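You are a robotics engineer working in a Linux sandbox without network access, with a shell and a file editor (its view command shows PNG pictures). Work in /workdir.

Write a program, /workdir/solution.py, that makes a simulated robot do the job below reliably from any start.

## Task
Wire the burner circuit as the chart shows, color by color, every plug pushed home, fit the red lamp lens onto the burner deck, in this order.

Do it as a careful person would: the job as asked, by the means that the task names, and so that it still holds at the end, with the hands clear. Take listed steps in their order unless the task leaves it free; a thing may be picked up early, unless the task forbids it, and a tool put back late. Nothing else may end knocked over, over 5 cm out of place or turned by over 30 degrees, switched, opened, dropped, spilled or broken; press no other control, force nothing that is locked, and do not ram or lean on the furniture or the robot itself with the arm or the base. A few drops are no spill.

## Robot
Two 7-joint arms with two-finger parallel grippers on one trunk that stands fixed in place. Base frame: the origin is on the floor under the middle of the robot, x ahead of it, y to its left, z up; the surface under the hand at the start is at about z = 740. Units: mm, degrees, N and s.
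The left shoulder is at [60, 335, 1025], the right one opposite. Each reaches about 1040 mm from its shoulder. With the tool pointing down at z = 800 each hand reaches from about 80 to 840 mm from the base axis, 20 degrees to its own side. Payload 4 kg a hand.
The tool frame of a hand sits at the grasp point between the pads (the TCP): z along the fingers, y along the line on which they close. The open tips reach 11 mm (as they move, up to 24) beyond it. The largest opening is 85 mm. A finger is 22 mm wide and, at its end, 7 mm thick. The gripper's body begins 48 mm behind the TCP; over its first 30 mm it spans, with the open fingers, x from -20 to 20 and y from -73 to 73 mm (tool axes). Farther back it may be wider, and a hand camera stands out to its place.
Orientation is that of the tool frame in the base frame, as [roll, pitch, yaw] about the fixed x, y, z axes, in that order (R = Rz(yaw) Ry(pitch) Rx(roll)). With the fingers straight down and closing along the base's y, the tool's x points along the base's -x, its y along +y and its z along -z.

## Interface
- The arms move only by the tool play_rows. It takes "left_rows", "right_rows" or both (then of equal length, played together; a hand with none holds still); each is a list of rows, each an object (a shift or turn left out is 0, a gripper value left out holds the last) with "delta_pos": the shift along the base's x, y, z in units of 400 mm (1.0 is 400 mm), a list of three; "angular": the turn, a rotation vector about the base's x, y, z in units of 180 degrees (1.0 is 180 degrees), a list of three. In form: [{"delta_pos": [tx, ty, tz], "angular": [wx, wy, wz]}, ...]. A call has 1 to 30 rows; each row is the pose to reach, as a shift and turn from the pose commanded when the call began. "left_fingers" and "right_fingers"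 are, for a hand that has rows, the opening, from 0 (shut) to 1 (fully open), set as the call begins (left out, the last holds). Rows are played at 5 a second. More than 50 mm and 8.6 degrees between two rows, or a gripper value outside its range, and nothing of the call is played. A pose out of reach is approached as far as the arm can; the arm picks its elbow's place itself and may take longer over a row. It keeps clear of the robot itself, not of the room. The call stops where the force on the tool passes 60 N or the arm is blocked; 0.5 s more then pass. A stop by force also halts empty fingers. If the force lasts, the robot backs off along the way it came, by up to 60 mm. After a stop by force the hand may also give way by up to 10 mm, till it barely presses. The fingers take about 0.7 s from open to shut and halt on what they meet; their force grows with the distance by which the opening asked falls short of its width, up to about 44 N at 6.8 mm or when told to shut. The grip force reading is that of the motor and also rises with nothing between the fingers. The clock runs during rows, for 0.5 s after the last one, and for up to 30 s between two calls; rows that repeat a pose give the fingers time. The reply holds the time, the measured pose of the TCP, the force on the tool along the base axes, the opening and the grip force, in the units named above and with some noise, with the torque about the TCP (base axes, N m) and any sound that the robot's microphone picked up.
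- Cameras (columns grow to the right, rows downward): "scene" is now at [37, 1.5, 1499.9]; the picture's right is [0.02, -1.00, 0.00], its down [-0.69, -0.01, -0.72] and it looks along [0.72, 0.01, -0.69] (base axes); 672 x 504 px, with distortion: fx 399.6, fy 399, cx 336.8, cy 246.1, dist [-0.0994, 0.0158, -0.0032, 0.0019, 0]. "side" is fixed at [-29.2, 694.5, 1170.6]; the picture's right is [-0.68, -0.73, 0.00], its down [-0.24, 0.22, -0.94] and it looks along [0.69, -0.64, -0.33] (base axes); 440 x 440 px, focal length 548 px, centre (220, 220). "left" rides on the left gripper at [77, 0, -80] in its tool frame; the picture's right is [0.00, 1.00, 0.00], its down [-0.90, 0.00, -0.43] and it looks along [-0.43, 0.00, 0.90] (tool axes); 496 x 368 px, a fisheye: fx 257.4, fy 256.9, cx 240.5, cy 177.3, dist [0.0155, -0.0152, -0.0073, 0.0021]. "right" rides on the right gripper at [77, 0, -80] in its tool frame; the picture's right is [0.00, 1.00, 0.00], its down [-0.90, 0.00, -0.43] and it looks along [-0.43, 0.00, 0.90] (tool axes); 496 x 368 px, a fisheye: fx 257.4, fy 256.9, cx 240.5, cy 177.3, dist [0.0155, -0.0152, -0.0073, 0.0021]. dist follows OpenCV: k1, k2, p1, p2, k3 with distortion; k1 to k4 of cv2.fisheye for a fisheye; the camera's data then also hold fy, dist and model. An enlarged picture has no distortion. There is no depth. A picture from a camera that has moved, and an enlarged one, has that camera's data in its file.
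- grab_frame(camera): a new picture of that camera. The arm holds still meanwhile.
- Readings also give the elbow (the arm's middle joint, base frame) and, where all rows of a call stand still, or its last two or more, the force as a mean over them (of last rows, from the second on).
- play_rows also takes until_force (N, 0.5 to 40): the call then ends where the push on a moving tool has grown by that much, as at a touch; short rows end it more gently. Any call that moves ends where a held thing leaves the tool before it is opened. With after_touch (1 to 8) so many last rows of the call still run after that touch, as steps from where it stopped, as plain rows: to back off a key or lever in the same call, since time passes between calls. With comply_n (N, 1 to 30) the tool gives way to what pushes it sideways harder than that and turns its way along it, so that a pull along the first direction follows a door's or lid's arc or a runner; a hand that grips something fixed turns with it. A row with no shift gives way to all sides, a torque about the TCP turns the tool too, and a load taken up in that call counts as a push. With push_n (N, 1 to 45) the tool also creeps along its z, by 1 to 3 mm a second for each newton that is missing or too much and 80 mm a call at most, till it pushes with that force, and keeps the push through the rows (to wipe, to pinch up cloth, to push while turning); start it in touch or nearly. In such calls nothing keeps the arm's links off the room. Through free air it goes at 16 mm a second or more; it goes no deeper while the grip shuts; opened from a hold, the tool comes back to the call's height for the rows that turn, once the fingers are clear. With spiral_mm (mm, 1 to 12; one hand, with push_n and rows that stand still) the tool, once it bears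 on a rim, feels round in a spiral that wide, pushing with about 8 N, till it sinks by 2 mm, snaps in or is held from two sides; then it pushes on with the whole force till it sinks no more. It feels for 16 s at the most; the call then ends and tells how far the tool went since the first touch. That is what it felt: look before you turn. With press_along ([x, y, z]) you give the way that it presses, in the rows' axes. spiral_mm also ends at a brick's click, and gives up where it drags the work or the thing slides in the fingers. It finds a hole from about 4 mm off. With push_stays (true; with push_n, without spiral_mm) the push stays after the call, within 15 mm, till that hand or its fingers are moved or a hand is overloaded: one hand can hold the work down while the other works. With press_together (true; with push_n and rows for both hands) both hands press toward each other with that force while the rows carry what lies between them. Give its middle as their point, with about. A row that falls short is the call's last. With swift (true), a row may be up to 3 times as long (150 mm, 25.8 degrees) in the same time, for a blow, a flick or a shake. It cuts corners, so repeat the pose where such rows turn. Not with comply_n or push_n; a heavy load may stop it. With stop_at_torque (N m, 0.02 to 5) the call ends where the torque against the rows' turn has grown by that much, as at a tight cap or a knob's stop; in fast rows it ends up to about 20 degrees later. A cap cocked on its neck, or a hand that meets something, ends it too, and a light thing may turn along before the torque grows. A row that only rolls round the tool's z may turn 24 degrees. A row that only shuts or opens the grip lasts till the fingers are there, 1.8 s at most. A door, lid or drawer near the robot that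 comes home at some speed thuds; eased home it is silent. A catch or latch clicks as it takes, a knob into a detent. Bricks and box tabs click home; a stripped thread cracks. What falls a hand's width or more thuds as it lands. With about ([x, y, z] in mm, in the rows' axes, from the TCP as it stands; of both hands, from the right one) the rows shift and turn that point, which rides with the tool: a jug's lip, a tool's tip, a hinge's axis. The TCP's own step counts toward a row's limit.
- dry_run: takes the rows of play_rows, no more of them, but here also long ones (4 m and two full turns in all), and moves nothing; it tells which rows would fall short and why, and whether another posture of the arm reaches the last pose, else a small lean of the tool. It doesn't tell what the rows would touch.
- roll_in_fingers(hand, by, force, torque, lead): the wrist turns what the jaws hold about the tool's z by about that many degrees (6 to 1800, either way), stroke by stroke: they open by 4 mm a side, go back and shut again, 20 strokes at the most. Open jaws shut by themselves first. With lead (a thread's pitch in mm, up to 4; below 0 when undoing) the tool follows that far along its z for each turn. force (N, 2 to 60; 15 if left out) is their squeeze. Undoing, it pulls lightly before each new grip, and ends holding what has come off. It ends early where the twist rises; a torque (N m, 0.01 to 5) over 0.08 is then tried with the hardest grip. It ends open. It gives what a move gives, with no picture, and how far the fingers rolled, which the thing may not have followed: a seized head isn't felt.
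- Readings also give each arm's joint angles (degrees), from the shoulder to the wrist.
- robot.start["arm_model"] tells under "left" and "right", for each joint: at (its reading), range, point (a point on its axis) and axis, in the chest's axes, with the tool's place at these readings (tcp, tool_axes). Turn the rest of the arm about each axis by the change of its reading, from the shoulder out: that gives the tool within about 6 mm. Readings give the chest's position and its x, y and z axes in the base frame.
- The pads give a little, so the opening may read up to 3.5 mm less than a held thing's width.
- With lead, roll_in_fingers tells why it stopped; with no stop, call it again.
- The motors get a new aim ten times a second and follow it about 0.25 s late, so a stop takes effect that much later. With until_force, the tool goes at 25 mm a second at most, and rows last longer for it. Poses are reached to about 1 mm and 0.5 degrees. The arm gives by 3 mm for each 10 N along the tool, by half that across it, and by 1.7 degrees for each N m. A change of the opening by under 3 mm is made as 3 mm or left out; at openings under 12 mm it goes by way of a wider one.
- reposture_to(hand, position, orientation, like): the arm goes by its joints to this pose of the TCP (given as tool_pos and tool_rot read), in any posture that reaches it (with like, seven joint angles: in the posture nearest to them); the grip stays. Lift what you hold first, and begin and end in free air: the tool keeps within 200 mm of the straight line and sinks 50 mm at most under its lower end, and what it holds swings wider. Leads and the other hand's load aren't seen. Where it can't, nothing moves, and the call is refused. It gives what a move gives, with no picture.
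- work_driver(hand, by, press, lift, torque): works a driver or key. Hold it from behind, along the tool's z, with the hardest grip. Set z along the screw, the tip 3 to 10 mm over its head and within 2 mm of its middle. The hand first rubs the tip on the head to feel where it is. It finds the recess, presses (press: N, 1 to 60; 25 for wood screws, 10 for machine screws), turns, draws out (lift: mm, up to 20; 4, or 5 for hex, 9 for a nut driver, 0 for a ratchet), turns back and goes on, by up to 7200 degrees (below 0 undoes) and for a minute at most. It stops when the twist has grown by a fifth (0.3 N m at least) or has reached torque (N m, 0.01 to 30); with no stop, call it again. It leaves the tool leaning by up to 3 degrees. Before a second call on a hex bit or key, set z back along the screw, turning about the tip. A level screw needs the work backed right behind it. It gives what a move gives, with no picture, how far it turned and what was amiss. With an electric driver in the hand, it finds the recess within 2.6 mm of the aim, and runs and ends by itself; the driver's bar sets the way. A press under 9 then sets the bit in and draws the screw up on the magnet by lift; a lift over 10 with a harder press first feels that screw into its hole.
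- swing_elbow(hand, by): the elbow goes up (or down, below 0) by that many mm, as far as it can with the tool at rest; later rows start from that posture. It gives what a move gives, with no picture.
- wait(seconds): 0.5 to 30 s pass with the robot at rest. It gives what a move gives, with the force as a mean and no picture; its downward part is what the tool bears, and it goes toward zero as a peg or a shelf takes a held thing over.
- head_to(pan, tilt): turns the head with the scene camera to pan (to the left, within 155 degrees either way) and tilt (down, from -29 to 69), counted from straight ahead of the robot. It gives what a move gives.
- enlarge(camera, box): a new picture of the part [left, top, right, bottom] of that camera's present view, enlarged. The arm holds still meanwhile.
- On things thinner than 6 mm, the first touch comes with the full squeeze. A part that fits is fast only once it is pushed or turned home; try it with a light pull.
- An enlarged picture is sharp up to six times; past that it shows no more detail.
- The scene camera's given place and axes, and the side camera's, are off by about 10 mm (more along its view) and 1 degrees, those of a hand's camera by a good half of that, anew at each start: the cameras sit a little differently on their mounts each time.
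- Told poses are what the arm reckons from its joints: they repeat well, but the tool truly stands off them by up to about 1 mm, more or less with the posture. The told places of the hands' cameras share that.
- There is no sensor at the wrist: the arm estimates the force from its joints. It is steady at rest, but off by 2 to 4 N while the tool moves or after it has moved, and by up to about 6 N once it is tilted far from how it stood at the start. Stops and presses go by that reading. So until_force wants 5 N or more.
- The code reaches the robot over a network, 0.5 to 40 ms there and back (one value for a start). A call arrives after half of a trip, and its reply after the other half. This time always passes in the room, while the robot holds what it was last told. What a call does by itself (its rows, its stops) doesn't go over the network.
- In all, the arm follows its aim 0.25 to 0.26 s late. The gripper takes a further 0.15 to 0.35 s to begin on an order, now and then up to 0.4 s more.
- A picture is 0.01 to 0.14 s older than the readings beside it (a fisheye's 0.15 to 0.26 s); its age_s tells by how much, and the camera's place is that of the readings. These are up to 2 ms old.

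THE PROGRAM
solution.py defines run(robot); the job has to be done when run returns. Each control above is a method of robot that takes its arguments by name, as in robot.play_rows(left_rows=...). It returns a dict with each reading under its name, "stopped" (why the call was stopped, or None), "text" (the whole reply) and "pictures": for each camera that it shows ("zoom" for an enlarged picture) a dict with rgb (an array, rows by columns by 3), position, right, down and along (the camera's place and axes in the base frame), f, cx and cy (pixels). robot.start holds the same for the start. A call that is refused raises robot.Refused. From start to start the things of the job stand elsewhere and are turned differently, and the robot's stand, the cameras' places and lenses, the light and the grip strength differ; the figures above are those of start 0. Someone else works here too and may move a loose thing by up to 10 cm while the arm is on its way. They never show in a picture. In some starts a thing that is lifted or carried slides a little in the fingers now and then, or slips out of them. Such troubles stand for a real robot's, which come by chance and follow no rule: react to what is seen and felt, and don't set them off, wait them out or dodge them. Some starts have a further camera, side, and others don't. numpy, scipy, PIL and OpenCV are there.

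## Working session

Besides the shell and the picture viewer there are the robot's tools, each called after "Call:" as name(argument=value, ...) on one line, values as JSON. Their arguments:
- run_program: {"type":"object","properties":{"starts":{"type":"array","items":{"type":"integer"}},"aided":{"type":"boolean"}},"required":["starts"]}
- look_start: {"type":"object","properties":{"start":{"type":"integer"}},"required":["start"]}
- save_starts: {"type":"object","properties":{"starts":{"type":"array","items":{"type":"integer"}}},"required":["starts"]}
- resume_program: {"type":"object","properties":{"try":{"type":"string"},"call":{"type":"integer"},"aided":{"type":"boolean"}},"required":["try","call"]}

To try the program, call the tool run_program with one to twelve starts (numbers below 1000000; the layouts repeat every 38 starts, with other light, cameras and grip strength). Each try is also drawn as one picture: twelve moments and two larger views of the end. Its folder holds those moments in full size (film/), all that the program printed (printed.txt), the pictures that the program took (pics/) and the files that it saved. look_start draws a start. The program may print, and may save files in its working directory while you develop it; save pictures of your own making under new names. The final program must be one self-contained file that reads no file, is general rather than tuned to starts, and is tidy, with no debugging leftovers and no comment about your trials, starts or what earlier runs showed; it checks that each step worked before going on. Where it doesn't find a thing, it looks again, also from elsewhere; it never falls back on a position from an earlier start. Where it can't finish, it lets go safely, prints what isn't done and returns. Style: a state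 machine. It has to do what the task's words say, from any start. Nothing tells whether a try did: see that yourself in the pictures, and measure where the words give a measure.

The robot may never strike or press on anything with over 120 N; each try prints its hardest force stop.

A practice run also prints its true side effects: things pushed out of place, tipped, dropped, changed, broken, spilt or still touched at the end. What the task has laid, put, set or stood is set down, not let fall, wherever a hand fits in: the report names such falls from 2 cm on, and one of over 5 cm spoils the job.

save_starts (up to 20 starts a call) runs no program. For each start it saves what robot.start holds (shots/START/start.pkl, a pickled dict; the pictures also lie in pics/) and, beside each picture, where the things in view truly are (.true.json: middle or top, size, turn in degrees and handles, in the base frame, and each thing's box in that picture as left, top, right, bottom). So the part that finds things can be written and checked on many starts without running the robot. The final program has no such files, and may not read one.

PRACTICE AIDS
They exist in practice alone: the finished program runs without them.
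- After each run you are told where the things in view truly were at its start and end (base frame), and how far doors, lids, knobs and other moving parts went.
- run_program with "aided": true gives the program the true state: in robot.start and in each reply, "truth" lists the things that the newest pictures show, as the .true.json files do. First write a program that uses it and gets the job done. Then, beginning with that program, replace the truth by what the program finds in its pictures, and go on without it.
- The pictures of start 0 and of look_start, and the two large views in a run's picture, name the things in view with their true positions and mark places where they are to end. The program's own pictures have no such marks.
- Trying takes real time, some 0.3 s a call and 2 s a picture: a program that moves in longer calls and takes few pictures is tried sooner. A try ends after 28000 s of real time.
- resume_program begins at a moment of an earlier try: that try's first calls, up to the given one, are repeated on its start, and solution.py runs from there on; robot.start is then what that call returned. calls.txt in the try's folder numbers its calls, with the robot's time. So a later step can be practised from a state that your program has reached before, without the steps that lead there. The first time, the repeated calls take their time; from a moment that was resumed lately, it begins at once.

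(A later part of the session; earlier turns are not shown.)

```bash
cd /workdir && sed -n 1,360p src/f_job.py
```

```text
# ---------------------------------------------------------------- holds

LEAN = 35
LENS_LEAN = 24
HANG_HEIGHT = 1080
HANG_DROP = 220
HANG_TWISTS = (0, 35, 0, -12)
# Toward which side of the deck the wrist leans over a socket, so that the hand clears the plugs already in.
LEAN_TOWARD = {"supply L1": 145, "supply L2": 145, "switch P": 190, "switch H1": 180, "switch H2": 175}


def holding(plug, azimuth):
    """The tool pose that holds a plug just behind its shoulder, with the pin ahead of the fingers."""
    tilt = align(-UP, plug.axis)
    axes = tilt @ attitude(azimuth, LEAN)
    corner = plug.at(-5) + tilt @ heading(azimuth) * 5
    return Frame(corner - axes @ vec(FINGER_HALF, 0, FINGER_TIP), axes)


USUAL_HOLD = Part(np.zeros(3), -UP).into(holding(Part(np.zeros(3), -UP), 180))


def lens_attitude(azimuth):
    """Tool axes with the wrist leaning toward azimuth and the camera high on the other side."""
    return attitude(azimuth + 180, -LENS_LEAN)


def holding_lens(lens, azimuth):
    """The tool pose that holds the standing lens by its wall, with the rim ahead of the fingers."""
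    axes = lens_attitude(azimuth)
    corner = lens.face + UP * 3 + heading(azimuth) * 7
    return Frame(corner - axes @ vec(-FINGER_HALF, 0, FINGER_TIP), axes)


def presenting(held, place, axes):
    """The tool pose, near these axes, that puts a held part's face at a place and turns it straight down."""
    axes = align(axes @ held.axis, -UP) @ axes
    return Frame(place - axes @ held.face, axes)


def well_held(held):
    """Whether a plug lies in the fingers so that it can be pushed home."""
    body = held.face - held.axis * np.arange(0.5, BODY_LENGTH)[:, None]
    pinched = np.sum((abs(body[:, 0]) < FINGER_HALF) & (body[:, 2] < FINGER_TIP))
    proud = (held.face - vec(FINGER_HALF, 0, FINGER_TIP)) @ held.axis
    return pinched >= 9 and proud > 1.2 and 20 < np.degrees(np.arctan2(held.axis[0], held.axis[2])) < 47


def lens_well_held(held):
    """Whether the lens lies in the fingers so that it can be pushed home."""
    proud = (held.face - vec(-FINGER_HALF, 0, FINGER_TIP)) @ held.axis
    return 0.5 < proud < 8 and 12 < np.degrees(np.arctan2(-held.axis[0], held.axis[2])) < 38


def clutter(view, points):
    """The share of the points that lie on something other than the bare table."""
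    return float(np.max([view.sample(view.paint(colour), points) for colour in ("black", *HUES)], 0).mean())


# ---------------------------------------------------------------- the job

# Places on the table, in the deck's frame, to look at from afar and from near by.
FAR_LOOKS = ((0, 310), (0, -310), (-170, 0))
NEAR_LOOKS = ((0, 300), (0, -300), (-180, 270), (-180, -270), (-180, 0), (160, 300), (160, -300))
PATIENCE = 10


class Job:
    """The state machine: each state is a method that gives the next state."""

    def __init__(self, robot):
        self.body = Body(robot)
        self.deck = None
        self.calibrated = False
        self.seated = set()
        self.lens_fitted = False
        self.leads = []
        self.tried = []
        self.target = None
        self.holder = None
        self.misses = 0

    # -- progress and places

    @property
    def wires(self):
        """The wires that are still to be done, in their order."""
        return [wire for wire in CHART if not self.seated.issuperset(wire[1:])]

    @property
    def colour(self):
        return self.wires[0][0] if self.wires else "red"

    @property
    def thing(self):
        return f"{self.colour} plug" if self.wires else "lens"

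    @property
    def outline(self):
        return plug_outline if self.wires else lens_outline

    def socket_name(self, arm):
        return self.wires[0][1 if arm.side > 0 else 2]

    def socket(self, arm):
        return self.deck.outer(SOCKETS[self.socket_name(arm)])

    def lean_over(self, arm):
        return LEAN_TOWARD.get(self.socket_name(arm), arm.azimuth) + azimuth_of(self.deck.axes[:, 0])

    def bench(self, height, sideways=0.0):
        """The place in front of the deck where the hands pass the wire between them."""
        x, y, _ = self.deck.origin
        return vec(max(x - 170, 370), max(y - 140, -180) + sideways, height)

    def hanging_pose(self, arm):
        """The pose in which the wire arches away from the hand's camera and hangs over the bench."""
        azimuth = arm.azimuth + arm.side * HANG_TWISTS[self.misses % len(HANG_TWISTS)]
        axes = attitude(azimuth, 12 if arm.upright else 30)
        return Frame(self.bench(HANG_HEIGHT) + heading(azimuth) * 55 - axes[:, 2] * 22, axes)

    # -- small moves

    def rise(self, arm, height):
        if arm.aim.origin[2] < height - 10:
            high = vec(*arm.aim.origin[:2], height)
            self.body.play({arm: arm.eased(Frame(high, arm.aim.axes), high, 722)}, step=25)

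    def park(self, arm):
        pose = Frame(vec(380, 440 * arm.side, 1020), attitude(arm.azimuth, 30))
        if length(arm.tool.origin - pose.origin) > 20:
            self.rise(arm, 960)
            self.body.travel(arm, pose)

    def stand_aside(self, arm):
        """Takes an empty hand up and out of the other's way, with its camera on the deck."""
        place = self.deck.outer((-130, 50 + 230 * arm.side, 230))
        self.rise(arm, place[2] - 10)
        self.body.play({arm: Frame(place, attitude(arm.azimuth, LEAN))})

    def let_go(self, arm, opening):
        """Opens the fingers and draws them off the wire."""
        self.body.grip(arm, opening)
        arm.held = None
        away = unit(arm.aim.axes[:, 0] * [1, 1, 0])
        self.body.play({arm: arm.shifted(away * 50 - arm.aim.axes[:, 2] * 50)}, step=15)

    def put_down(self, arm, place):
        """Lowers what a hand holds over a place till it touches, and leaves it there."""
        body = self.body
        self.rise(arm, 900)
        body.play({arm: Frame(vec(*place[:2], arm.aim.origin[2]), arm.aim.axes)}, step=25)
        body.play({arm: Frame(vec(*place[:2], TABLE_Z + 110), arm.aim.axes)}, step=25)
        body.play({arm: Frame(vec(*place[:2], TABLE_Z + 22), arm.aim.axes)}, step=4, until_force=7)
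        body.grip(arm, 30)
        arm.held = None
        body.play({arm: arm.shifted(UP * 40)}, step=10)

    def check_holds(self):
        """Raises Trouble if a part has left a hand."""
        if any(arm.held is not None and arm.opening < 5 for arm in self.body.arms):
            raise Trouble(f"the {self.thing} slipped out")

    def promise(self, part):
        """How well a part was seen, less something for each time that the hand went there in vain."""
        return part.score - 0.3 * sum(length(part.face - place) < 15 for place in self.tried)

    def scan(self, find, height):
        """The places that most likely hold what find(view, middle) looks for, then all the others."""
        body = self.body
        for arm in body.arms:
            self.park(arm)
        found = []
        for place in FAR_LOOKS:
            middle = self.deck.outer((*place, height))
            body.turn_head(middle)
            found += find(body.look("scene", middle, 240), middle)
        likely = [vec(*part.at(-12)[:2], middle[2]) for part in sorted(found, key=self.promise, reverse=True)[:5]]
        return likely + [self.deck.outer((*place, height)) for place in NEAR_LOOKS]

    def next_lead(self):
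        """The next place to look at and the arm for it; the other is parked."""
        if not self.leads:
            raise Trouble(f"the {self.thing} is not to be seen")
        place = self.leads.pop(0)
        arm = self.body.left if place[1] > self.deck.origin[1] else self.body.right
        self.park(self.body.other(arm))
        self.rise(arm, 900)
        return place, arm

    # -- the deck

    def survey(self):
        body = self.body
        for arm in body.arms:
            self.park(arm)
        for sideways in (0, 150, -150):
            middle = vec(580, sideways, TABLE_Z)
            body.turn_head(middle)
            self.deck = find_deck(body.look("scene", middle, 380))
            if self.deck is not None:
                return self.calibrate
        raise Trouble("the burner deck is not to be seen")

    def calibrate(self):
        """Looks at the sockets from many sides to learn where the deck and the cameras really are."""
        body = self.body
        middle = self.deck.outer((5, 60, 40))
        views = [body.look("scene", middle, 130)]
        for arm in body.arms:
            for index, (swing, lean, distance) in enumerate(
                    ((0, 20, 260), (-10, 36, 200), (10, 30, 190), (45, 30, 220), (45, 8, 220))):
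                pose = body.aiming(arm, middle, attitude(arm.azimuth + swing * arm.side, lean), distance)
                pose = arm.eased(pose, middle)
                if index == 0:
                    body.travel(arm, pose)
                body.play({arm: pose}, rest=2, opening=0)
                views.append(body.look(arm.name, middle, 115))
            self.park(arm)
        for reach, slack, needed in ((35, 4.0, 1), (20, 3.0, 2), (3, 1.5, 3), (1, 1.0, 3)):
            sightings = [(view, find_sockets(view, self.deck, reach, slack)) for view in views]
            sightings = [(view, seen) for view, seen in sightings if len(seen) >= 6]
            if any(sum(view.name == arm.name for view, _ in sightings) < needed for arm in body.arms):
                raise Trouble("the sockets are not to be seen")
            self.deck, miss = adjust(sightings, self.deck, body.mounts)
        if miss > 0.6:
            raise Trouble("the views of the sockets do not agree")
        self.calibrated = True
        return self.find_wire

    # -- a wire from the table into the hands

    def find_wire(self):
        self.leads = self.scan(lambda view, middle: lying_plugs(view, self.colour, middle, 330), BODY_RADIUS)
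        return self.inspect_wire

    def inspect_wire(self):
        """Takes a near look at the most promising place and picks the plug that is best to take."""
        body = self.body
        place, arm = self.next_lead()
        pose = arm.eased(body.aiming(arm, place, attitude(180 + 90 * arm.side), 250), place, 680)
        body.travel(arm, pose, ELBOW_UP)
        body.grip(arm, 22)
        view = body.look(arm.name, place, 130)
        plugs = lying_plugs(view, self.colour, place, 150)[:2]
        plugs = [plug for plug in plugs if plug.score > max(0.65, plugs[0].score - 0.2) and self.promise(plug) > 0.2]
        if not plugs:
            return self.inspect_wire

        def cost(plug):
            across = np.cross(UP, plug.axis)
            prints = grid(np.arange(-24, 1, 2), (-19, -16, -13, -10, 10, 13, 16, 19))
            points = plug.face + prints[:, :1] * plug.axis + prints[:, 1:] * across - UP * 3
            stretch = arm.stretch(Frame(plug.at(-12) + UP * 20, attitude(0)))
            return 4 * clutter(view, points) + max(stretch - 690, 0) / 120 + stretch / 2000 - self.promise(plug)

        self.holder, self.target = arm, min(plugs, key=cost)
        return self.lift_wire

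    def lift_wire(self):
        body, arm = self.body, self.holder

        def grasp(plug):
            middle = plug.at(-12)
            pose = Frame(middle + UP * (FINGER_TIP - 4.2), attitude(azimuth_of(plug.axis)))
            pose = arm.eased(pose, middle, 722)
            lowest = pose.outer(grid((-FINGER_HALF, FINGER_HALF), (-15, 15), (FINGER_TIP,)))[:, 2].min()
            return Frame(pose.origin + UP * (middle[2] - 4.4 - lowest), pose.axes)

        plug = self.target
        self.tried.append(plug.face)
        pose = grasp(plug)
        body.move({arm: Frame(pose.origin - pose.axes[:, 2] * 30, pose.axes)}, rest=2)
        view = body.look(arm.name, plug.at(-10), 45)
        plugs = [other for other in lying_plugs(view, self.colour, plug.at(-12), 12) if other.score > 0.6]
        if not plugs:
            raise Trouble(f"the {self.thing} is not where it was seen")
        height = plug.face[2]
        plug = fit_part([view], self.colour, plug_outline, plugs[0],
                        lambda fit: vec((fit.face[2] - height) / 0.5, fit.axis[2] / 0.02))
        pose = grasp(plug)
        body.move({arm: Frame(pose.origin + UP * 12, pose.axes)}, step=10)
        body.play({arm: pose}, step=3, until_force=8)
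        body.grip(arm, 0)
        if not 8.5 < arm.opening < 12.5:
            body.grip(arm, 22)
            raise Trouble(f"the {self.thing} was missed")
        arm.held, arm.upright = plug.into(arm.tool), False
        body.play({arm: arm.eased(arm.shifted(UP * 50), arm.tool.origin + UP * 50, 715)}, step=15)
        high = vec(min(plug.face[0], 720), plug.face[1], HANG_HEIGHT)
        body.play({arm: arm.eased(Frame(high, arm.tool.axes), high, 700)}, step=25)
        self.check_holds()
        front = vec(self.bench(0)[0], high[1], HANG_HEIGHT + 20)
        body.play({arm: Frame(front, arm.tool.axes)}, step=30)
        self.check_holds()
        body.travel(arm, self.hanging_pose(arm))
        return self.catch_plug

    def sight_hanging(self, arm, near, reach):
        """The plug that hangs from the holder, seen by both hands at once, or None."""
        views = [self.body.look(hand.name, near, reach + 25) for hand in (arm, self.holder)]
        guess = hanging_plug(views, self.colour, near, reach)
        if guess is None or guess.score < 0.55:
            return None
        plug = fit_part(views, self.colour, plug_outline, guess, lambda fit: (fit.face - guess.face) / 4,
                        (2.0, 1.4, 0.9, 0.5, 0.3))
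        return plug if plug.score > 0.3 and angle_between(plug.axis, -UP) < 40 else None

    def await_hanging(self, arm, near, reach):
        """The hanging plug, once two looks in a row show it at the same place."""
        last = None
        for attempt in range(10):
            self.check_holds()
            plug = self.sight_hanging(arm, near, reach) if last is None else self.sight_hanging(arm, last.at(-12), 30)
            if plug is not None and last is not None and length(plug.at(-12) - last.at(-12)) < 1.5 + 0.2 * attempt:
                return plug
            if plug is None and last is None and attempt >= 2:
                break
            last = plug
            self.body.wait(0.5 + 0.25 * (attempt % 3))
        self.misses += 1
        raise Trouble(f"the hanging {self.thing} is not to be seen at rest")

    def catch_plug(self):
        """The free hand takes the plug that hangs from the holder."""
        body = self.body
        arm = body.other(self.holder)
        near = self.bench(HANG_HEIGHT - HANG_DROP)
        body.move({arm: body.aiming(arm, near, attitude(arm.azimuth, LEAN), 240)}, rest=3, opening=FULL_OPENING)
        plug = self.await_hanging(arm, near, 85)
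        back = unit(heading(arm.azimuth) + 0.4 * UP)
        for _ in range(3):
            pose, last = holding(plug, arm.azimuth), plug
            body.move({arm: Frame(pose.origin + back * 24, pose.axes)}, step=25, rest=2, opening=45)
            plug = self.await_hanging(arm, plug.at(-12), 30)
            if length(plug.at(-12) - last.at(-12)) < 5:
                break
        body.move({arm: holding(plug, arm.azimuth)}, step=10, rest=1, opening=32)
        self.close_on(arm, plug)
        return self.measure_plugs if self.holder.upright else self.change_over

    def close_on(self, arm, plug):
        """Shuts the fingers on a plug that points down."""
        self.body.grip(arm, 0)
        if not 8.5 < arm.opening < 12.5:
            self.misses += 1
            self.let_go(arm, 28)
            raise Trouble(f"the {self.thing} was missed")
        held = plug.into(arm.tool)
        arm.held, arm.upright = Part(held.face * [1, 0, 1], unit(held.axis * [1, 0, 1])), True

    def level_hands(self, height):
        """Brings both hands, with the wire slack between them, side by side over the bench."""
        body = self.body
        high, low = sorted(body.arms, key=lambda arm: -arm.tool.origin[2])
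        if high.tool.origin[2] > low.tool.origin[2] + 120:
            aside = vec(0, high.side, 0)
            body.move({high: high.shifted(aside * 40 - UP * 100), low: low.shifted(UP * 90 - aside * 60)}, step=25)
        body.move({arm: Frame(self.bench(height, 70 * arm.side), attitude(arm.azimuth, 30)) for arm in body.arms},
```

```bash
cd /workdir && sed -n 360,700p src/f_job.py; cat dev/hooks.py dev/lib.py dev/sv.py dev/sum.sh dev/lg.sh
```

```text
        body.move({arm: Frame(self.bench(height, 70 * arm.side), attitude(arm.azimuth, 30)) for arm in body.arms},
                  step=25)

    def change_over(self):
        """The hand that has its plug well rises; the other, the holder so far, sinks and lets its plug hang."""
        body, old = self.body, self.holder
        new = body.other(old)
        self.level_hands(HANG_HEIGHT - 80)
        self.check_holds()
        body.move({old: Frame(self.bench(HANG_HEIGHT - 160, 60 * old.side), old.aim.axes),
                   new: self.hanging_pose(new)}, step=25, rest=1)
        self.check_holds()
        self.let_go(old, 45)
        self.holder = new
        return self.catch_plug

    def hang_wire(self):
        """Brings a wire that one hand holds back to where it hangs free."""
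        body, arm = self.body, self.holder
        free = body.other(arm)
        body.play({free: free.shifted(heading(free.azimuth) * 70 + UP * 40)}, step=25)
        self.park(free)
        self.rise(arm, self.hanging_pose(arm).origin[2])
        body.move({arm: self.hanging_pose(arm)}, step=25)
        return self.catch_plug

    # -- parts between the fingers

    def fit_held(self, arm, views, known, doubt):
        """Fits the part between an arm's fingers, within about doubt mm of a known pose."""
        tool = arm.tool

        def constraints(fit):
            local = fit.into(tool)
            return np.concatenate([(local.face - known.face) / vec(doubt, 0.6, doubt),
                                   (local.axis - known.axis) / vec(doubt / 30, 0.02, doubt / 30)])

        return fit_part(views, self.colour, self.outline, known.out_of(tool), constraints,
                        (0.6, 0.4, 0.3), (0.1, 0.3)).into(tool)

    def measure_held(self, arm):
        """Finds how a part lies between the fingers, with the cameras of both hands."""
        body = self.body
        part = arm.held.out_of(arm.tool)
        views = [body.look(arm.name, part.at(-9), 38), body.look(body.other(arm).name, part.face, 34)]
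        arm.held = self.fit_held(arm, views, search_held(views, self.colour, self.outline, arm.held, arm.tool), 2.0)

    def check_unmoved(self, arm, view, marks):
        """Raises Trouble if the hand's own view shows these points of its part off their places."""
        now = search_held([view], self.colour, self.outline, arm.held, arm.tool)
        before, after = (arm.tool.outer([part.at(along) for along in marks]) for part in (arm.held, now))
        if abs(view.project(after) - view.project(before)).max() > 1.3 * view.scale(before[0]):
            self.misses += 1
            raise Trouble(f"the {self.thing} has moved in the fingers")

    def measure_plugs(self):
        """Brings the hands side by side, so that each plug is seen by both hands' cameras."""
        body = self.body
        busy = [arm for arm in body.arms if arm.held is not None]
        if len(busy) == 2 and abs(body.left.tool.origin[2] - body.right.tool.origin[2]) > 120:
            self.level_hands(HANG_HEIGHT - 100)
        if len(busy) == 2 and body.left.tool.origin[0] < self.bench(0)[0] + 40:
            middle = self.bench(900)
        else:
            middle = (self.socket(body.left) + self.socket(body.right)) / 2 + vec(-50, -30, 120)
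        middle = middle + UP * 10 * (self.misses % 3)
        goals = {arm: presenting(arm.held if arm in busy and well_held(arm.held) else USUAL_HOLD,
                                 middle + vec(0, 48 * arm.side, 0), attitude(arm.azimuth, LEAN)) for arm in body.arms}
        body.move({arm: Frame(vec(*arm.aim.origin[:2], goals[arm].origin[2]), arm.aim.axes) for arm in body.arms},
                  step=25)
        body.move(goals, step=25, rest=3)
        self.check_holds()
        for arm in busy:
            self.measure_held(arm)
        for arm in busy:
            if not well_held(arm.held):
                self.holder = arm
                return self.change_over if len(busy) == 2 else self.unplug
        return self.insert_plug

    # -- into the sockets

    def come_over(self, arm, pose):
        """Brings a hand down to a pose at its socket, while the other waits beside it or stands aside."""
        body, other = self.body, self.body.other(arm)
        if other.held is None:
            self.stand_aside(other)
        for shift in (vec(-30, 0, 90), vec(0, 0, 0)):
            goals = {arm: Frame(pose.origin + shift, pose.axes)}
            if other.held is not None:
                beside = self.socket(arm) + vec(-30, 150 * other.side, 90 + shift[2] / 4)
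                goals[other] = presenting(USUAL_HOLD, beside, attitude(other.azimuth, LEAN))
            body.move(goals, step=25, rest=2)
            self.check_holds()

    def push_home(self, arm, seat, entry):
        """Feels the held part onto its seat, which it meets at the height entry, and pushes till it snaps."""
        body = self.body

        def entered():
            return (arm.held.out_of(arm.tool).face - seat)[2] < entry - 3.5

        snapped = body.press(arm, 7)
        if not entered():
            snapped = body.press(arm, 9, spiral_mm=3)
        for force in (18, 28, 37, 45):
            if not snapped and entered():
                snapped = body.press(arm, force)
        body.press(arm, 2)
        if not snapped:
            self.misses += 1
            body.play({arm: arm.shifted(UP * 30)}, step=6)
            raise Trouble(f"the {self.thing} did not go home")

    def insert_plug(self):
        body = self.body
        arm = body.left if body.left.held is not None else body.right
        socket, axes = self.socket(arm), attitude(self.lean_over(arm), LEAN)
        self.come_over(arm, presenting(arm.held, socket + UP * 28, axes))
        view = body.look(arm.name, socket + UP * 22, 55)
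        self.check_unmoved(arm, view, (0, -BODY_LENGTH))
        arm.held = self.fit_held(arm, [view], arm.held, 0.2)
        shift = socket_shift(view, self.deck, socket)
        socket = socket + (0 if shift is None else shift)
        pose = presenting(arm.held, socket + UP * (PIN_LENGTH + 2), axes)
        body.move({arm: pose}, step=6, rest=1)
        body.settle(arm, pose)
        self.push_home(arm, socket, PIN_LENGTH)
        self.seated.add(self.socket_name(arm))
        self.let_go(arm, 20)
        self.stand_aside(arm)
        return self.insert_plug if body.other(arm).held is not None else self.check_wires

    def unplug(self):
        """Pulls the wire's one seated plug out again, so that the other can be taken anew."""
        body = self.body
        arm = next(arm for arm in body.arms if self.socket_name(arm) in self.seated)
        other = body.other(arm)
        plug, azimuth = Part(self.socket(arm), -UP), self.lean_over(arm)
        pose = holding(plug, azimuth)
        self.stand_aside(arm)
        body.grip(arm, 22)
        self.come_over(arm, Frame(pose.origin + heading(azimuth) * 28 + UP * 14, pose.axes))
        body.play({arm: pose}, step=4, until_force=12)
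        self.close_on(arm, plug)
        body.play({arm: arm.shifted(UP * 40)}, step=3)
        self.seated.discard(self.socket_name(arm))
        body.play({arm: arm.shifted(UP * 70)}, step=15)
        self.check_holds()
        self.holder = arm if other.held is None else other
        return self.hang_wire if other.held is None else self.change_over

    def check_wires(self):
        body = self.body
        middle = self.deck.outer((10, 60, 50))
        for arm in body.arms:
            self.stand_aside(arm)
        body.turn_head(middle)
        views = [body.look(name, middle, 115) for name in ("scene", "left", "right")]
        self.misses, self.tried = 0, []
        return self.find_wire if self.wires else self.finish if self.lens_fitted else self.find_lens

    # -- the lens

    def lens_spots(self, view, near, reach=300):
        """The spots in a view that may be the lens, leaving out the red plugs."""
        plugs = view.project(self.deck.outer([SOCKETS[name] for name in CHART[1][1:]]) + UP * 16)
        return [spot for spot in lens_spots(view, near, reach)
                if np.linalg.norm(plugs - view.project(spot.at(LENS_MIDDLE)), axis=1).min() > 22 * view.scale(near)]

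    def find_lens(self):
        self.leads = self.scan(self.lens_spots, -LENS_MIDDLE)
        return self.inspect_lens

    def inspect_lens(self):
        """Looks at the most promising place from two sides."""
        body = self.body
        place, arm = self.next_lead()
        views, places = [], []
        for lean, distance in ((-LENS_LEAN, 270), (15, 260)):
            pose = arm.eased(body.aiming(arm, place, attitude(arm.azimuth + 180, lean), distance), place)
            if not views:
                body.travel(arm, pose)
            body.move({arm: pose}, rest=2, opening=30)
            spots = self.lens_spots(body.look(arm.name, place, 130), place, 60 if views else 150)
            if not spots:
                return self.inspect_lens
            place = spots[0].at(LENS_MIDDLE)
            places.append(place)
            views.append(body.look(arm.name, place, 40))
        self.holder, self.target = arm, resting_lens(views, places, self.deck.origin[2])
        return self.inspect_lens if self.target is None else self.lift_lens

    def lift_lens(self):
        body, arm, lens = self.body, self.holder, self.target
        self.tried.append(lens.face)
        if angle_between(lens.axis, -UP) > 20:
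            raise Trouble("the lens has fallen over")

        def cost(azimuth):
            pose = holding_lens(lens, azimuth)
            corners = self.deck.inner(pose.outer(grid((-FINGER_HALF, FINGER_HALF), (-22, -8, 8, 22), (FINGER_TIP,))))
            room = np.max(abs(corners[:, :2]) - DECK_HALF, axis=1).min()
            return max(5 - room, 0) + abs(azimuth - 180 + 20 * arm.side) / 100

        azimuth = min(range(90, 271, 10), key=cost)
        pose = holding_lens(lens, azimuth)
        body.move({arm: Frame(pose.origin + UP * 35, pose.axes)}, step=25, rest=2, opening=28)
        view = body.look(arm.name, lens.at(LENS_MIDDLE), 30)
        height = lens.face[2]
        lens = fit_part([view], "red", lens_outline, lens,
                        lambda fit: np.append((fit.axis + UP) / 0.01, (fit.face[2] - height) / 0.3))
        if lens.score < 0.5:
            raise Trouble("the lens is not where it was seen")
        body.play({arm: holding_lens(lens, azimuth)}, step=4, until_force=8)
        body.grip(arm, 0)
        if not 12 < arm.opening < 17.5:
            body.grip(arm, 28)
            raise Trouble("the lens was missed")
        held = lens.into(arm.tool)
        arm.held = Part(held.face * [1, 0, 1], unit(held.axis * [1, 0, 1]))
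        return self.fit_lens

    def fit_lens(self):
        body, arm = self.body, self.holder
        other = body.other(arm)
        lamp, axes = self.deck.outer(LAMP), lens_attitude(180 - 12 * arm.side)
        above = lamp + vec(-20, 0, 160)
        self.rise(arm, above[2] + 25)
        self.check_holds()
        self.rise(other, above[2] + 25)
        body.move({arm: presenting(arm.held, above, axes),
                   other: presenting(USUAL_HOLD, above + vec(0, 100 * other.side, 0), attitude(other.azimuth, LEAN))},
                  step=25, rest=3)
        self.check_holds()
        self.measure_held(arm)
        self.stand_aside(other)
        if not lens_well_held(arm.held):
            self.put_down(arm, self.bench(0))
            raise Trouble("the lens has moved in the fingers")

        def over(shift):
            return presenting(arm.held, lamp + UP * (LAMP_HEIGHT + 1.3) + shift, axes)

        # The lens comes down beside the lamp and circles close over it, so that no wire stays under its rim.
        body.move({arm: over(vec(-16, 0, 30))}, step=15)
        self.check_holds()
        body.play({arm: over(vec(-16, 0, 0))}, step=4, until_force=8)
        for azimuth in (0, 90, 180, 270, 0):
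            body.play({arm: over(heading(azimuth) * 4.5)}, step=4)
        body.move({arm: over(0)}, step=4, rest=1)
        body.settle(arm, over(0))
        self.check_holds()
        self.check_unmoved(arm, body.look(arm.name, lamp + UP * 20, 30), (LENS_MIDDLE,))
        self.push_home(arm, lamp, LAMP_HEIGHT)
        self.lens_fitted = True
        body.grip(arm, 23)
        arm.held = None
        body.play({arm: arm.shifted(UP * 25)}, step=6)
        body.play({arm: arm.shifted(-arm.aim.axes[:, 2] * 130)}, step=12)
        body.look(arm.name, lamp + UP * 10, 60)
        return self.check_wires

    # -- trouble and the end

    def recover(self):
        """Sees what the hands still hold, and takes the work up from there."""
        body = self.body
        if not self.calibrated:
            return self.survey
        slipped = [arm for arm in body.arms if arm.held is not None and arm.opening < 5]
        for arm in slipped:
            arm.held = None
        busy = [arm for arm in body.arms if arm.held is not None]
        plugged = self.wires and any(self.socket_name(arm) in self.seated for arm in body.arms)
        for arm in slipped:
            if arm.opening > 1.5 and not busy and not plugged:
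                self.put_down(arm, self.bench(0))
            self.let_go(arm, 30)
        if not self.wires:
            return self.check_wires if self.lens_fitted else self.fit_lens if busy else self.find_lens
        if len(busy) == 2:
            flat = [arm for arm in busy if not arm.upright]
            self.holder = flat[0] if flat else self.holder
            return self.change_over if flat else self.measure_plugs
        if plugged:
            return self.measure_plugs if busy else self.unplug
        if not busy:
            return self.find_wire
        self.holder = busy[0]
        return self.hang_wire

    def give_up(self):
        """Lays down what the hands hold."""
        body = self.body
        busy = [arm for arm in body.arms if arm.held is not None]
        if len(busy) == 2:
            self.level_hands(900)
            self.let_go(busy.pop(), 45)
        for arm in busy:
            plugged = self.wires and self.socket_name(body.other(arm)) in self.seated
            self.put_down(arm, self.deck.outer((-75, -30, 0)) if plugged else self.bench(0))
        return self.finish

    def finish(self):
        for arm in self.body.arms:
            self.body.grip(arm, 30)
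            self.park(arm)

    def run(self):
        state, best, setbacks = self.survey, 0, 0
        while state is not None:
            try:
                state = state()
            except Trouble as trouble:
                print(trouble)
                setbacks = setbacks + 1 if len(self.seated) <= best else 1
                best = max(best, len(self.seated))
                if setbacks <= PATIENCE:
                    state = self.recover
                else:
                    state = self.give_up if setbacks == PATIENCE + 1 else self.finish if state != self.finish else None
        for colour, first, second in self.wires:
            print(f"not done: the {colour} wire from {first} to {second}")
        if not self.lens_fitted:
            print("not done: the red lens on the lamp")


def run(robot):
    Job(robot).run()


# ================= development hooks (not part of the final program) =================
import pickle as _pk, time as _tm, traceback as _tb, os as _os
np.set_printoptions(suppress=True, precision=1, linewidth=200)
_D = dict(n=0, truth=[], job=None, pic=0)
def _log(*a):
    with open('log.txt', 'a') as f: print(*a, file=f)
_call = Body.call
def _hcall(self, control, **kw):
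    _D['n'] += 1
    try: r = _call(self, control, **kw)
    except Trouble as e:
        _log('  #%d REFUSED' % _D['n'], e); raise
    if control in ('enlarge', 'grab_frame'):
        _D['truth'] = r.get('truth', []); _D['pic'] = r['pictures'].get('zoom'); return r
    if control == 'head_to': return r
    ex = {k[:40]: str(v)[:70] for k, v in r.items() if k not in self.robot.start and 'allow' not in k and 'mean force' not in k and 'stops so far' not in k}
    s = '  #%d %.0fs %s' % (_D['n'], r['clock'], control[:4])
    for arm in self.arms:
        if arm.name + '_rows' in kw or kw.get('hand') == arm.name or (control == 'wait' and arm.held is not None):
            s += ' %s%s F%s w%.1f' % (arm.name[0].upper(), arm.tool.origin, arm.force.round(), arm.opening)
            if control == 'reposture_to': s += ' q%s' % np.round(r[arm.name + '_joint angles']).astype(int)
            elif arm.held is not None and (arm.upright or not _D['job'].wires):
                d = arm.held.out_of(arm.tool).face - (_D['job'].socket(arm) if _D['job'].wires else _D['job'].deck.outer(LAMP))
                if length(d) < 35: s += ' REL%s' % d
    _log(s, {k: v for k, v in kw.items() if k in ('until_force', 'push_n', 'spiral_mm')} or '', ex or '', 'STOP ' + str(r['stopped'])[:60] if r['stopped'] else '')
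    return r
Body.call = _hcall
_look = Body.look
def _hlook(self, name, point, radius):
    v = _look(self, name, point, radius); v.n = _D['n']; v.truth = _D['truth']
    _os.makedirs('v', exist_ok=True)
    _pk.dump(dict(name=name, picture=_D['pic'], mount=v.mount.copy(), truth=v.truth, point=point,
                  hands=[(t.origin, t.axes, o) for t, o in v.hands], state=_D.get('state'),
                  colour=_D['job'].colour, seated=set(_D['job'].seated),
                  deck=None if _D['job'].deck is None else (_D['job'].deck.origin, _D['job'].deck.axes)), open('v/%04d.pkl' % v.n, 'wb'))
    return v
Body.look = _hlook
def _vs(view, colour, p):
    T = [t for t in view.truth if t['name'] == colour + ' bullet plug']
    s = '%s tilt %.1f az %.0f s%.2f' % (p.at(-9), angle_between(p.axis, -UP), azimuth_of(p.axis), p.score)
    if T:
        t = min(T, key=lambda t: length(p.at(-9) - t['centre'])); s += ' err%s truetilt %d' % (p.at(-9) - t['centre'], t['tilt'])
    return s
def _wrap(name, show):
    f = globals()[name]
    def g(*a, **k):
        t = _tm.process_time(); r = f(*a, **k); _log('   >', name, '%.1fs' % (_tm.process_time() - t), show(r, *a)); return r
    globals()[name] = g
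def _keep(views, r, lens=False):
    with open('fits.pkl', 'ab') as f: _pk.dump(([v.n for v in views], [(p.face, p.axis, p.score) for p in r], lens), f)
    return [v.n for v in views]
_wrap('fit_part', lambda r, views, c, o, *a: '%s %s' % (_keep(views, [r], o is lens_outline), _vs(views[-1], c if o is plug_outline else 'none', r)))
_wrap('lens_spots', lambda r, view, *a: '%s %s' % (view.n, [(p.face.round().tolist(), round(p.score, 2)) for p in r[:3]]))
_wrap('hanging_plug', lambda r, views, c, *a: r and '%s %s' % ([v.n for v in views], _vs(views[-1], c, r)))
_wrap('lying_plugs', lambda r, view, c, *a: '%s %s' % (_keep([view], r), ' | '.join(_vs(view, c, p) for p in r[:3])))
_wrap('find_deck', lambda r, *a: r and (r.origin, azimuth_of(r.axes[:, 0])))
_wrap('adjust', lambda r, s, d, m: (r[0].origin, round(azimuth_of(r[0].axes[:, 0]), 2), round(r[1], 2), [len(x[1]) for x in s], m))
_wrap('socket_shift', lambda r, v, *a: (v.n, r))
def _state(name):
    f = getattr(Job, name)
    def g(self, *a):
        _D['job'] = self; _D['state'] = name; _log('==', name, self.wires[0][0] if self.wires else '', 'after #%d' % _D['n'])
        try: return f(self, *a)
        except Exception as e:
            _log('!! TROUBLE', name, e if isinstance(e, Trouble) else _tb.format_exc()); raise
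    g.__name__ = name; setattr(Job, name, g)
for _n in 'survey calibrate find_wire inspect_wire lift_wire catch_plug change_over measure_plugs insert_plug check_wires hang_wire unplug reseat recover find_lens inspect_lens raise_lens lift_lens fit_lens check_lens give_up finish'.split():
    if hasattr(Job, _n): _state(_n)
import sys,glob,pickle,time,json
sys.path.insert(0,'/workdir/dev')
from montage import montage
for f in sorted(glob.glob('/workdir/src/*.py')): exec(compile(open(f).read(),f,'exec'))
np.set_printoptions(suppress=True,precision=2,linewidth=170)
def draw(view,plugs,size=400,crop=None):
    I=np.clip(view.rgb[:,:,::-1],0,255).astype(np.uint8).copy()
    o=np.zeros(2);k=size/max(I.shape)
    if crop is not None and plugs:
        c=view.project(plugs[0].at(-8));r=crop*view.scale(plugs[0].face);o=c-r;k=size/(2*r)
    I=cv2.warpAffine(I,np.array([[k,0,-o[0]*k],[0,k,-o[1]*k]]),(size,size),flags=cv2.INTER_CUBIC)
    for p in plugs:
        P=(lens_outline if getattr(p,'lens',0) else plug_outline)(p,view.camera().origin)[0]
        for u,h in zip((view.project(P)-o)*k,view.hidden(P)):
            if abs(u).max()<5000: cv2.circle(I,(int(u[0]*8),int(u[1]*8)),8,(255,0,255) if h else (0,255,0),-1,cv2.LINE_AA,3)
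    return I
def rundir(r):
    ds=sorted(glob.glob('/workdir/runs/*'))
    return ds[-1] if r=='-' else [d for d in ds if d.split('/')[-1].startswith(str(r))][0]
def loadv(r,n):
    d=pickle.load(open(rundir(r)+'/v/%04d.pkl'%n,'rb'))
    v=View(d['name'],d['picture'],d['mount'],[(Frame(a,b),o) for a,b,o in d['hands']]);v.d=d;v.n=n;v.truth=d['truth']
    v.deck=d['deck'] and Frame(*d['deck']);return v
def fits(r):
    out={}
    try:
      with open(rundir(r)+'/fits.pkl','rb') as f:
        while True:
            ns,ps,*l=pickle.load(f); P=[Part(*p) for p in ps]
            for p in P: p.lens=l and l[0]
            for n in ns: out[n]=P
    except (EOFError,FileNotFoundError): return out
# sv.py run size n n n ...   (n may be a-b)
exec(open('/workdir/dev/lib.py').read())
r=sys.argv[1];size=int(sys.argv[2]);F=fits(r);have=sorted(int(f[-8:-4]) for f in glob.glob(rundir(r)+'/v/*.pkl'))
ns=[]
for a in sys.argv[3:]:
    ns+=[n for n in have if int(a.split('-')[0])<=n<=int(a.split('-')[-1])]
ims=[draw(loadv(r,n),F.get(n,[]),size) for n in ns]
cv2.imwrite('/workdir/view/a.png',montage(ims,min(len(ims),max(1,1600//size)),['%d %s'%(n,loadv(r,n).name[0]) for n in ns]))
#!/bin/bash
# sum.sh RUN : one block a start
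for d in /workdir/runs/$1_start*; do echo "## $(basename $d) calls $(tail -1 $d/calls.txt | cut -d' ' -f1) snaps $(grep -c "'heard': '.*\(snap\|click\)" $d/log.txt)"; grep -E "TROUBLE|STOP|thud|REFUSED|Error|crack" $d/log.txt -n | grep -v "'until_force'" | cut -c1-${2:-130} | head -${3:-12}; done
#!/bin/bash
# lg.sh run pattern
d=$(ls -d /workdir/runs/* | tail -1); [ "$1" != - ] && d=$(ls -d /workdir/runs/$1* | head -1)
grep -E "$2" $d/log.txt | sed -e "s/{'stopped in row[^}]*}//; s/'stopped in row[^}]*}//; s/STOP stopped in row.*/STOP/; s/'until_force'/uf/" | cut -c1-${3:-200}
```

```bash
cd /workdir && ls runs | tail -8; dev/lg.sh 021_start3 "." 190 | sed -n '/== find_wire orange/,$p' | head -120
```

```text
019_start2
019_start5
020_start2
021_start1
021_start3
021_start4
021_start5
021_start8
== find_wire orange after #219
  #220 282s repo L[ 380.1  439.9 1020.4] F[ 1. -2.  0.] w20.3 q[ -73   85 -146  116   62  106  164]   
  #221 285s repo R[ 379.6 -440.6 1019.6] F[-2. -1.  0.] w20.3 q[ -73   86 -147  117   63  107  163]   
   > lying_plugs 0.6s [224] [474.4 214.5 745.1] tilt 90.0 az 322 s0.79 err[ 3.4  0.5 -0.9] truetilt 87 | [453.8 207.8 745.1] tilt 90.0 az 290 s0.76 err[ 0.8  0.8 -0.9] truetilt 91 | [436.  2
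   > lying_plugs 0.3s [227] [ 328.3 -316.2  745.1] tilt 90.0 az 265 s0.75 err[-124.7 -523.2   -0.9] truetilt 91 | [ 328.5 -292.8  745.1] tilt 90.0 az 95 s0.68 err[-124.5 -499.8   -0.9] truet
   > lying_plugs 0.6s [230] [425.6 257.3 745.1] tilt 90.0 az 129 s0.82 err[-27.4  50.3  -0.9] truetilt 91 | [474.6 213.6 745.1] tilt 90.0 az 321 s0.77 err[ 3.6 -0.4 -0.9] truetilt 87 | [453.
== inspect_wire orange after #230
  #231 298s repo L[427.4 260.1 903.8] F[-1.  0.  1.] w20.3 q[-28  30 -55 111  30  55  48]   
  #232 299s play L[427.4 260.1 903.7] F[-1. -0.  1.] w20.3   
   > lying_plugs 0.3s [233] [472.8 214.1 745.1] tilt 90.0 az 321 s0.85 err[ 1.8  0.1 -0.9] truetilt 87 | [452.5 206.8 745.1] tilt 90.0 az 288 s0.85 err[-0.5 -0.2 -0.9] truetilt 91 | [432.9 2
== lift_wire orange after #233
  #234 302s play L[470.5 215.8 794.9] F[-1. -0.  1.] w20.3   
   > lying_plugs 0.1s [235] [470.8 216.1 745.1] tilt 90.0 az 323 s0.90 err[-0.2  2.1 -0.9] truetilt 87 | [457.8 228.  745.1] tilt 90.0 az 129 s0.61 err[-13.2  14.   -0.9] truetilt 87
   > fit_part 0.1s [235] [470.1 214.9 745.2] tilt 90.0 az 323 s0.78 err[-0.9  0.9 -0.8] truetilt 87
  #236 303s play L[467.7 216.5 777.4] F[-0. -1.  2.] w20.3   
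  #237 304s play L[468.4 216.9 774.7] F[1. 0. 5.] w20.3 {uf: 8}  STOP
  #238 306s play L[467.3 217.  774.5] F[2. 0. 4.] w0.0   
  #239 308s play L[467.3 217.  774.5] F[2. 0. 1.] w22.0   
!! TROUBLE lift_wire the orange plug was missed
== recover orange after #239
== find_wire orange after #239
  #240 310s play L[467.4 216.7 959.5] F[ 2.  1. -2.] w22.0   
  #241 318s repo L[ 379.6  439.7 1020. ] F[ 0. -3. -1.] w22.0 q[ -73   85 -146  117   62  107  163]   
   > lying_plugs 0.5s [244] [472.1 213.7 745.1] tilt 90.0 az 320 s0.85 err[ 3.1 -0.3 -0.9] truetilt 87 | [448.8 202.7 745.1] tilt 90.0 az 288 s0.80 err[ 0.8 -1.3 -0.9] truetilt 92 | [430.2 2
   > lying_plugs 0.3s [247] [ 328.4 -316.4  745.1] tilt 90.0 az 265 s0.75 err[-119.6 -520.4   -0.9] truetilt 92 | [ 317.6 -318.5  745.1] tilt 90.0 az 242 s0.70 err[-130.4 -522.5   -0.9] true
   > lying_plugs 0.5s [250] [472.3 212.8 745.1] tilt 90.0 az 320 s0.85 err[ 3.3 -1.2 -0.9] truetilt 87 | [449.  203.5 745.1] tilt 90.0 az 290 s0.79 err[ 1.  -0.5 -0.9] truetilt 92 | [429.9 2
== inspect_wire orange after #250
  #251 331s repo L[448.1 211.4 904.2] F[-0.  0.  1.] w22.0 q[-18  32 -51 105  30  57  44]   
  #252 332s play L[448.1 211.3 904.2] F[-0.  0.  1.] w22.0   
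   > lying_plugs 0.3s [253] [468.6 214.5 745.1] tilt 90.0 az 320 s0.90 err[-0.4  0.5 -0.9] truetilt 87 | [448.8 201.9 745.1] tilt 90.0 az 289 s0.87 err[ 0.8 -2.1 -0.9] truetilt 92 | [369.9 2
== lift_wire orange after #253
  #254 334s play L[448.1 204.3 794.7] F[1. 0. 2.] w22.0   
   > lying_plugs 0.1s [255] [447.4 203.1 745.1] tilt 90.0 az 287 s0.92 err[-0.6 -0.9 -0.9] truetilt 92
   > fit_part 0.2s [255] [448.  204.9 745.1] tilt 90.5 az 288 s0.95 err[-0.   0.9 -0.9] truetilt 92
  #256 336s play L[447.  207.2 776.2] F[2. 2. 1.] w22.0   
  #257 337s play L[447.8 208.4 774.6] F[1. 2. 3.] w22.0 {uf: 8}  STOP
  #258 338s play L[446.8 207.4 774.4] F[ 1.  2. -0.] w0.0   
  #259 340s play L[446.8 207.4 774.4] F[ 1.  2. -0.] w22.0   
!! TROUBLE lift_wire the orange plug was missed
== recover orange after #259
== find_wire orange after #259
  #260 342s play L[446.8 207.6 959.6] F[ 1. -0. -1.] w22.0   
  #261 350s repo L[ 380.1  440.  1019.6] F[-0. -2. -0.] w22.0 q[ -73   85 -146  117   62  106  164]   
   > lying_plugs 0.7s [264] [472.4 215.7 745.1] tilt 90.0 az 318 s1.00 err[ 0.4  0.7 -0.9] truetilt 89 | [449.5 204.3 745.1] tilt 90.0 az 289 s0.92 err[ 1.5  0.3 -1.9] truetilt 95 | [430.4 2
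   > lying_plugs 0.4s [267] [ 328.5 -316.3  745.1] tilt 90.0 az 266 s0.75 err[-119.5 -520.3   -1.9] truetilt 95 | [ 328.  -292.8  745.1] tilt 90.0 az 95 s0.68 err[-120.  -496.8   -1.9] truet
   > lying_plugs 0.7s [270] [472.9 215.1 745.1] tilt 90.0 az 318 s0.96 err[ 0.9  0.1 -0.9] truetilt 89 | [449.3 204.1 745.1] tilt 90.0 az 290 s0.88 err[ 1.3  0.1 -1.9] truetilt 95 | [439.4 2
== inspect_wire orange after #270
  #271 362s repo L[427.3 260.6 903.9] F[0. 1. 1.] w22.0 q[-29  30 -55 111  30  55  49]   
  #272 364s play L[427.3 260.5 903.8] F[0. 0. 1.] w22.0   
   > lying_plugs 0.3s [273] [472.  214.3 745.1] tilt 90.0 az 320 s1.00 err[-0.  -0.7 -0.9] truetilt 89 | [449.7 203.1 745.1] tilt 90.0 az 291 s0.98 err[ 1.7 -0.9 -1.9] truetilt 95 | [433.1 2
== lift_wire orange after #273
  #274 367s play L[469.6 216.8 794.8] F[1. 0. 1.] w22.0   
   > lying_plugs 0.1s [275] [470.7 216.9 745.1] tilt 90.0 az 323 s1.00 err[-1.3  1.9 -0.9] truetilt 89 | [457.8 228.7 745.1] tilt 90.0 az 128 s0.66 err[-14.2  13.7  -0.9] truetilt 89
   > fit_part 0.1s [275] [471.5 215.2 745.3] tilt 89.6 az 323 s0.90 err[-0.5  0.2 -0.7] truetilt 89
  #276 368s play L[469.  216.8 776.5] F[-2.  1.  0.] w22.0   
  #277 369s play L[469.8 216.7 770.8] F[1. 0. 1.] w22.0 {uf: 8}  STOP
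  #278 371s play L[468.7 216.9 771.3] F[ 2. -0.  2.] w8.4   
  #279 373s play L[468.7 216.9 771.3] F[2. 0. 1.] w22.0   
!! TROUBLE lift_wire the orange plug was missed
== recover orange after #279
== find_wire orange after #279
  #280 375s play L[468.7 217.1 961.3] F[ 1. -0. -0.] w22.0   
  #281 384s repo L[ 380.3  439.9 1019.9] F[ 1.  0. -0.] w22.0 q[ -73   85 -146  117   63  106  164]   
   > lying_plugs 0.6s [284] [471.5 216.2 745.1] tilt 90.0 az 320 s1.00 err[ 1.5  1.2 -0.9] truetilt 88 | [447.2 203.4 745.1] tilt 90.0 az 289 s0.97 err[ 2.2 -0.6 -0.9] truetilt 93 | [430.2 2
   > lying_plugs 0.4s [287] [ 328.  -316.3  745.1] tilt 90.0 az 264 s0.75 err[-117.  -520.3   -0.9] truetilt 93 | [ 317.4 -318.3  745.1] tilt 90.0 az 241 s0.68 err[-127.6 -522.3   -0.9] true
   > lying_plugs 0.8s [290] [471.5 215.3 745.1] tilt 90.0 az 319 s1.00 err[ 1.5  0.3 -0.9] truetilt 88 | [446.3 204.2 745.1] tilt 90.0 az 288 s0.92 err[ 1.3  0.2 -0.9] truetilt 93 | [435.1 2
== inspect_wire orange after #290
  #291 397s repo L[427.1 261.2 904.2] F[-0.  0. -0.] w22.0 q[-29  30 -55 111  30  55  49]   
  #292 398s play L[427.  261.1 904.2] F[-0. -0. -0.] w22.0   
   > lying_plugs 0.3s [293] [470.3 214.8 745.1] tilt 90.0 az 322 s0.99 err[ 0.3 -0.2 -0.9] truetilt 88 | [445.9 202.9 745.1] tilt 90.0 az 287 s0.99 err[ 0.9 -1.1 -0.9] truetilt 93 | [431.4 2
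== lift_wire orange after #293
  #294 400s play L[444.7 205.9 794.5] F[ 0.  1. -0.] w22.0   
   > lying_plugs 0.1s [295] [443.7 203.5 745.1] tilt 90.0 az 283 s1.00 err[-1.3 -0.5 -0.9] truetilt 93 | [437.8 220.9 745.1] tilt 90.0 az 116 s0.69 err[-7.2 16.9 -0.9] truetilt 93
   > fit_part 0.1s [295] [444.7 204.7 745.1] tilt 90.5 az 284 s0.93 err[-0.3  0.7 -0.9] truetilt 93
  #296 401s play L[443.9 207.  776.5] F[ 1. -0.  0.] w22.0   
  #297 403s play L[444.3 207.2 771. ] F[ 1. -1. -0.] w22.0 {uf: 8}  STOP
  #298 404s play L[444.3 207.2 771.1] F[ 1. -0. -0.] w9.4   
  #299 406s play L[443.6 207.3 821.2] F[ 1. -1. -1.] w9.1   
  #300 408s play L[ 446.2  196.  1080.1] F[ 0.  1. -2.] w9.1   
  #301 409s play L[ 427.6  196.4 1100.3] F[ 2. -0. -1.] w9.1   
  #302 413s repo L[ 393.4 -109.1 1093.8] F[ 1. -0.  2.] w0.0 q[ 15  35 -79  84  60  76 114]  {'heard': 'thud, thud', 'stopped (left hand)': 'the held thing left the tool; the commanded pose 
== catch_plug orange after #302
  #303 416s play R[ 367.  -231.9  986.9] F[-2. -2. -1.] w85.0   
!! TROUBLE catch_plug the orange plug slipped out
== recover orange after #303
  #304 418s play L[ 393.9 -108.8 1093.8] F[-1.  0.  0.] w30.1   
  #305 419s play L[ 330.4  -71.3 1138. ] F[ 1. -0. -1.] w30.1   
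== find_wire orange after #305
  #306 424s repo L[ 380.2  440.4 1019.2] F[ 2.  0. -0.] w30.1 q[ -73   85 -146  116   62  107  164]   
  #307 426s repo R[ 379.7 -440.7 1020. ] F[-1. -1. -2.] w85.0 q[ -74   85 -146  117   62  106  164]   
   > lying_plugs 0.5s [310] [327.6 242.1 745.1] tilt 90.0 az 261 s0.71 err[-98.4 377.1  -2.9] truetilt 73 | [634.7 114.2 745.1] tilt 90.0 az 352 s0.67 err[208.7 249.2  -2.9] truetilt 73 | [5
   > lying_plugs 0.5s [313] [ 474.  -213.9  745.1] tilt 90.0 az 237 s1.00 err[ 1.  -0.9 -0.9] truetilt 86 | [ 439.  -136.   745.1] tilt 90.0 az 181 s0.94 err[13.  -1.  -2.9] truetilt 73 | [5
   > lying_plugs 0.6s [316] [ 474.8 -211.8  745.1] tilt 90.0 az 234 s1.00 err[ 1.8  1.2 -0.9] truetilt 86 | [ 429.  -135.1  745.1] tilt 90.0 az 179 s1.00 err[ 3.  -0.1 -2.9] truetilt 73 | [ 
== inspect_wire orange after #316
  #317 439s repo R[ 476.2 -214.   904.9] F[-1. -0. -2.] w85.0 q[-16  34 -47 100  28  58  49]   
  #318 441s play R[ 476.2 -214.1  904.7] F[-1.  0. -2.] w22.0   
   > lying_plugs 0.3s [319] [ 474.2 -212.7  745.1] tilt 90.0 az 239 s1.00 err[ 1.2  0.3 -0.9] truetilt 86 | [ 425.5 -134.5  745.1] tilt 90.0 az 182 s1.00 err[-0.5  0.5 -2.9] truetilt 73 | [5
== lift_wire orange after #319
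  #320 445s play R[ 428.5 -134.6  795. ] F[-0. -1. -1.] w22.0   
   > lying_plugs 0.1s [321] [ 428.7 -134.2  745.1] tilt 90.0 az 181 s1.00 err[ 2.7  0.8 -2.9] truetilt 73
   > fit_part 0.2s [321] [ 428.7 -134.8  745.3] tilt 89.9 az 183 s0.57 err[ 2.7  0.2 -2.7] truetilt 73
  #322 446s play R[ 431.2 -134.9  776.8] F[ 0. -0. -1.] w22.0   
  #323 448s play R[ 431.6 -134.8  765. ] F[-1.  1. -1.] w22.0 {uf: 8}  
  #324 449s play R[ 431.6 -134.9  764.9] F[-1.  0. -1.] w10.5   
  #325 451s play R[ 432.3 -134.6  815.5] F[ 0. -1. -2.] w10.5   
  #326 454s play R[ 420.5 -135.5 1079.1] F[-1.  0. -1.] w10.5   
  #327 456s play R[ 429.  -135.6 1100.6] F[-1. -2. -2.] w10.5   
  #328 459s repo R[ 378.6 -222.2 1098.9] F[-1. -1. -1.] w10.5 q[ -52   57 -139  115   57   89  134]   
== catch_plug orange after #328
  #329 463s play L[ 367.9 -129.   987.3] F[ 0.  0. -1.] w85.0   
   > hanging_plug 0.2s [330, 331] [ 441.2 -180.9  916.9] tilt 6.7 az 321 s0.99 err[ 1.2 -0.9 -0.1] truetilt 5
   > fit_part 0.3s [330, 331] [ 440.6 -180.3  917.5] tilt 5.7 az 325 s0.84 err[ 0.6 -0.3  0.5] truetilt 5
  #332 465s wait R[ 378.5 -222.5 1098.8] F[-2. -1. -1.] w10.5   
   > hanging_plug 0.1s [333, 334] [ 441.3 -180.6  915.8] tilt 6.5 az 333 s0.99 err[ 1.3 -0.6 -1.2] truetilt 5
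   > fit_part 0.3s [333, 334] [ 440.4 -180.3  917.7] tilt 5.6 az 324 s0.76 err[ 0.4 -0.3  0.7] truetilt 5
  #335 467s play L[ 414.2 -157.9  947.4] F[-0. -0. -2.] w44.8   
   > hanging_plug 0.1s [336, 337] [ 441.2 -180.3  916.7] tilt 6.4 az 334 s0.99 err[ 1.2 -0.3 -0.3] truetilt 5
   > fit_part 0.3s [336, 337] [ 440.3 -180.2  917.8] tilt 5.7 az 328 s0.79 err[ 0.3 -0.2  0.8] truetilt 5
  #338 468s wait R[ 378.5 -222.5 1098.9] F[-2. -1. -1.] w10.5   
   > hanging_plug 0.1s [339, 340] [ 441.4 -180.3  916.9] tilt 6.1 az 335 s0.99 err[ 1.4 -0.3 -0.1] truetilt 5
```

```bash
cd /workdir && python dev/sv.py 021_start3 520 228-262
```

```text
(no output)
```

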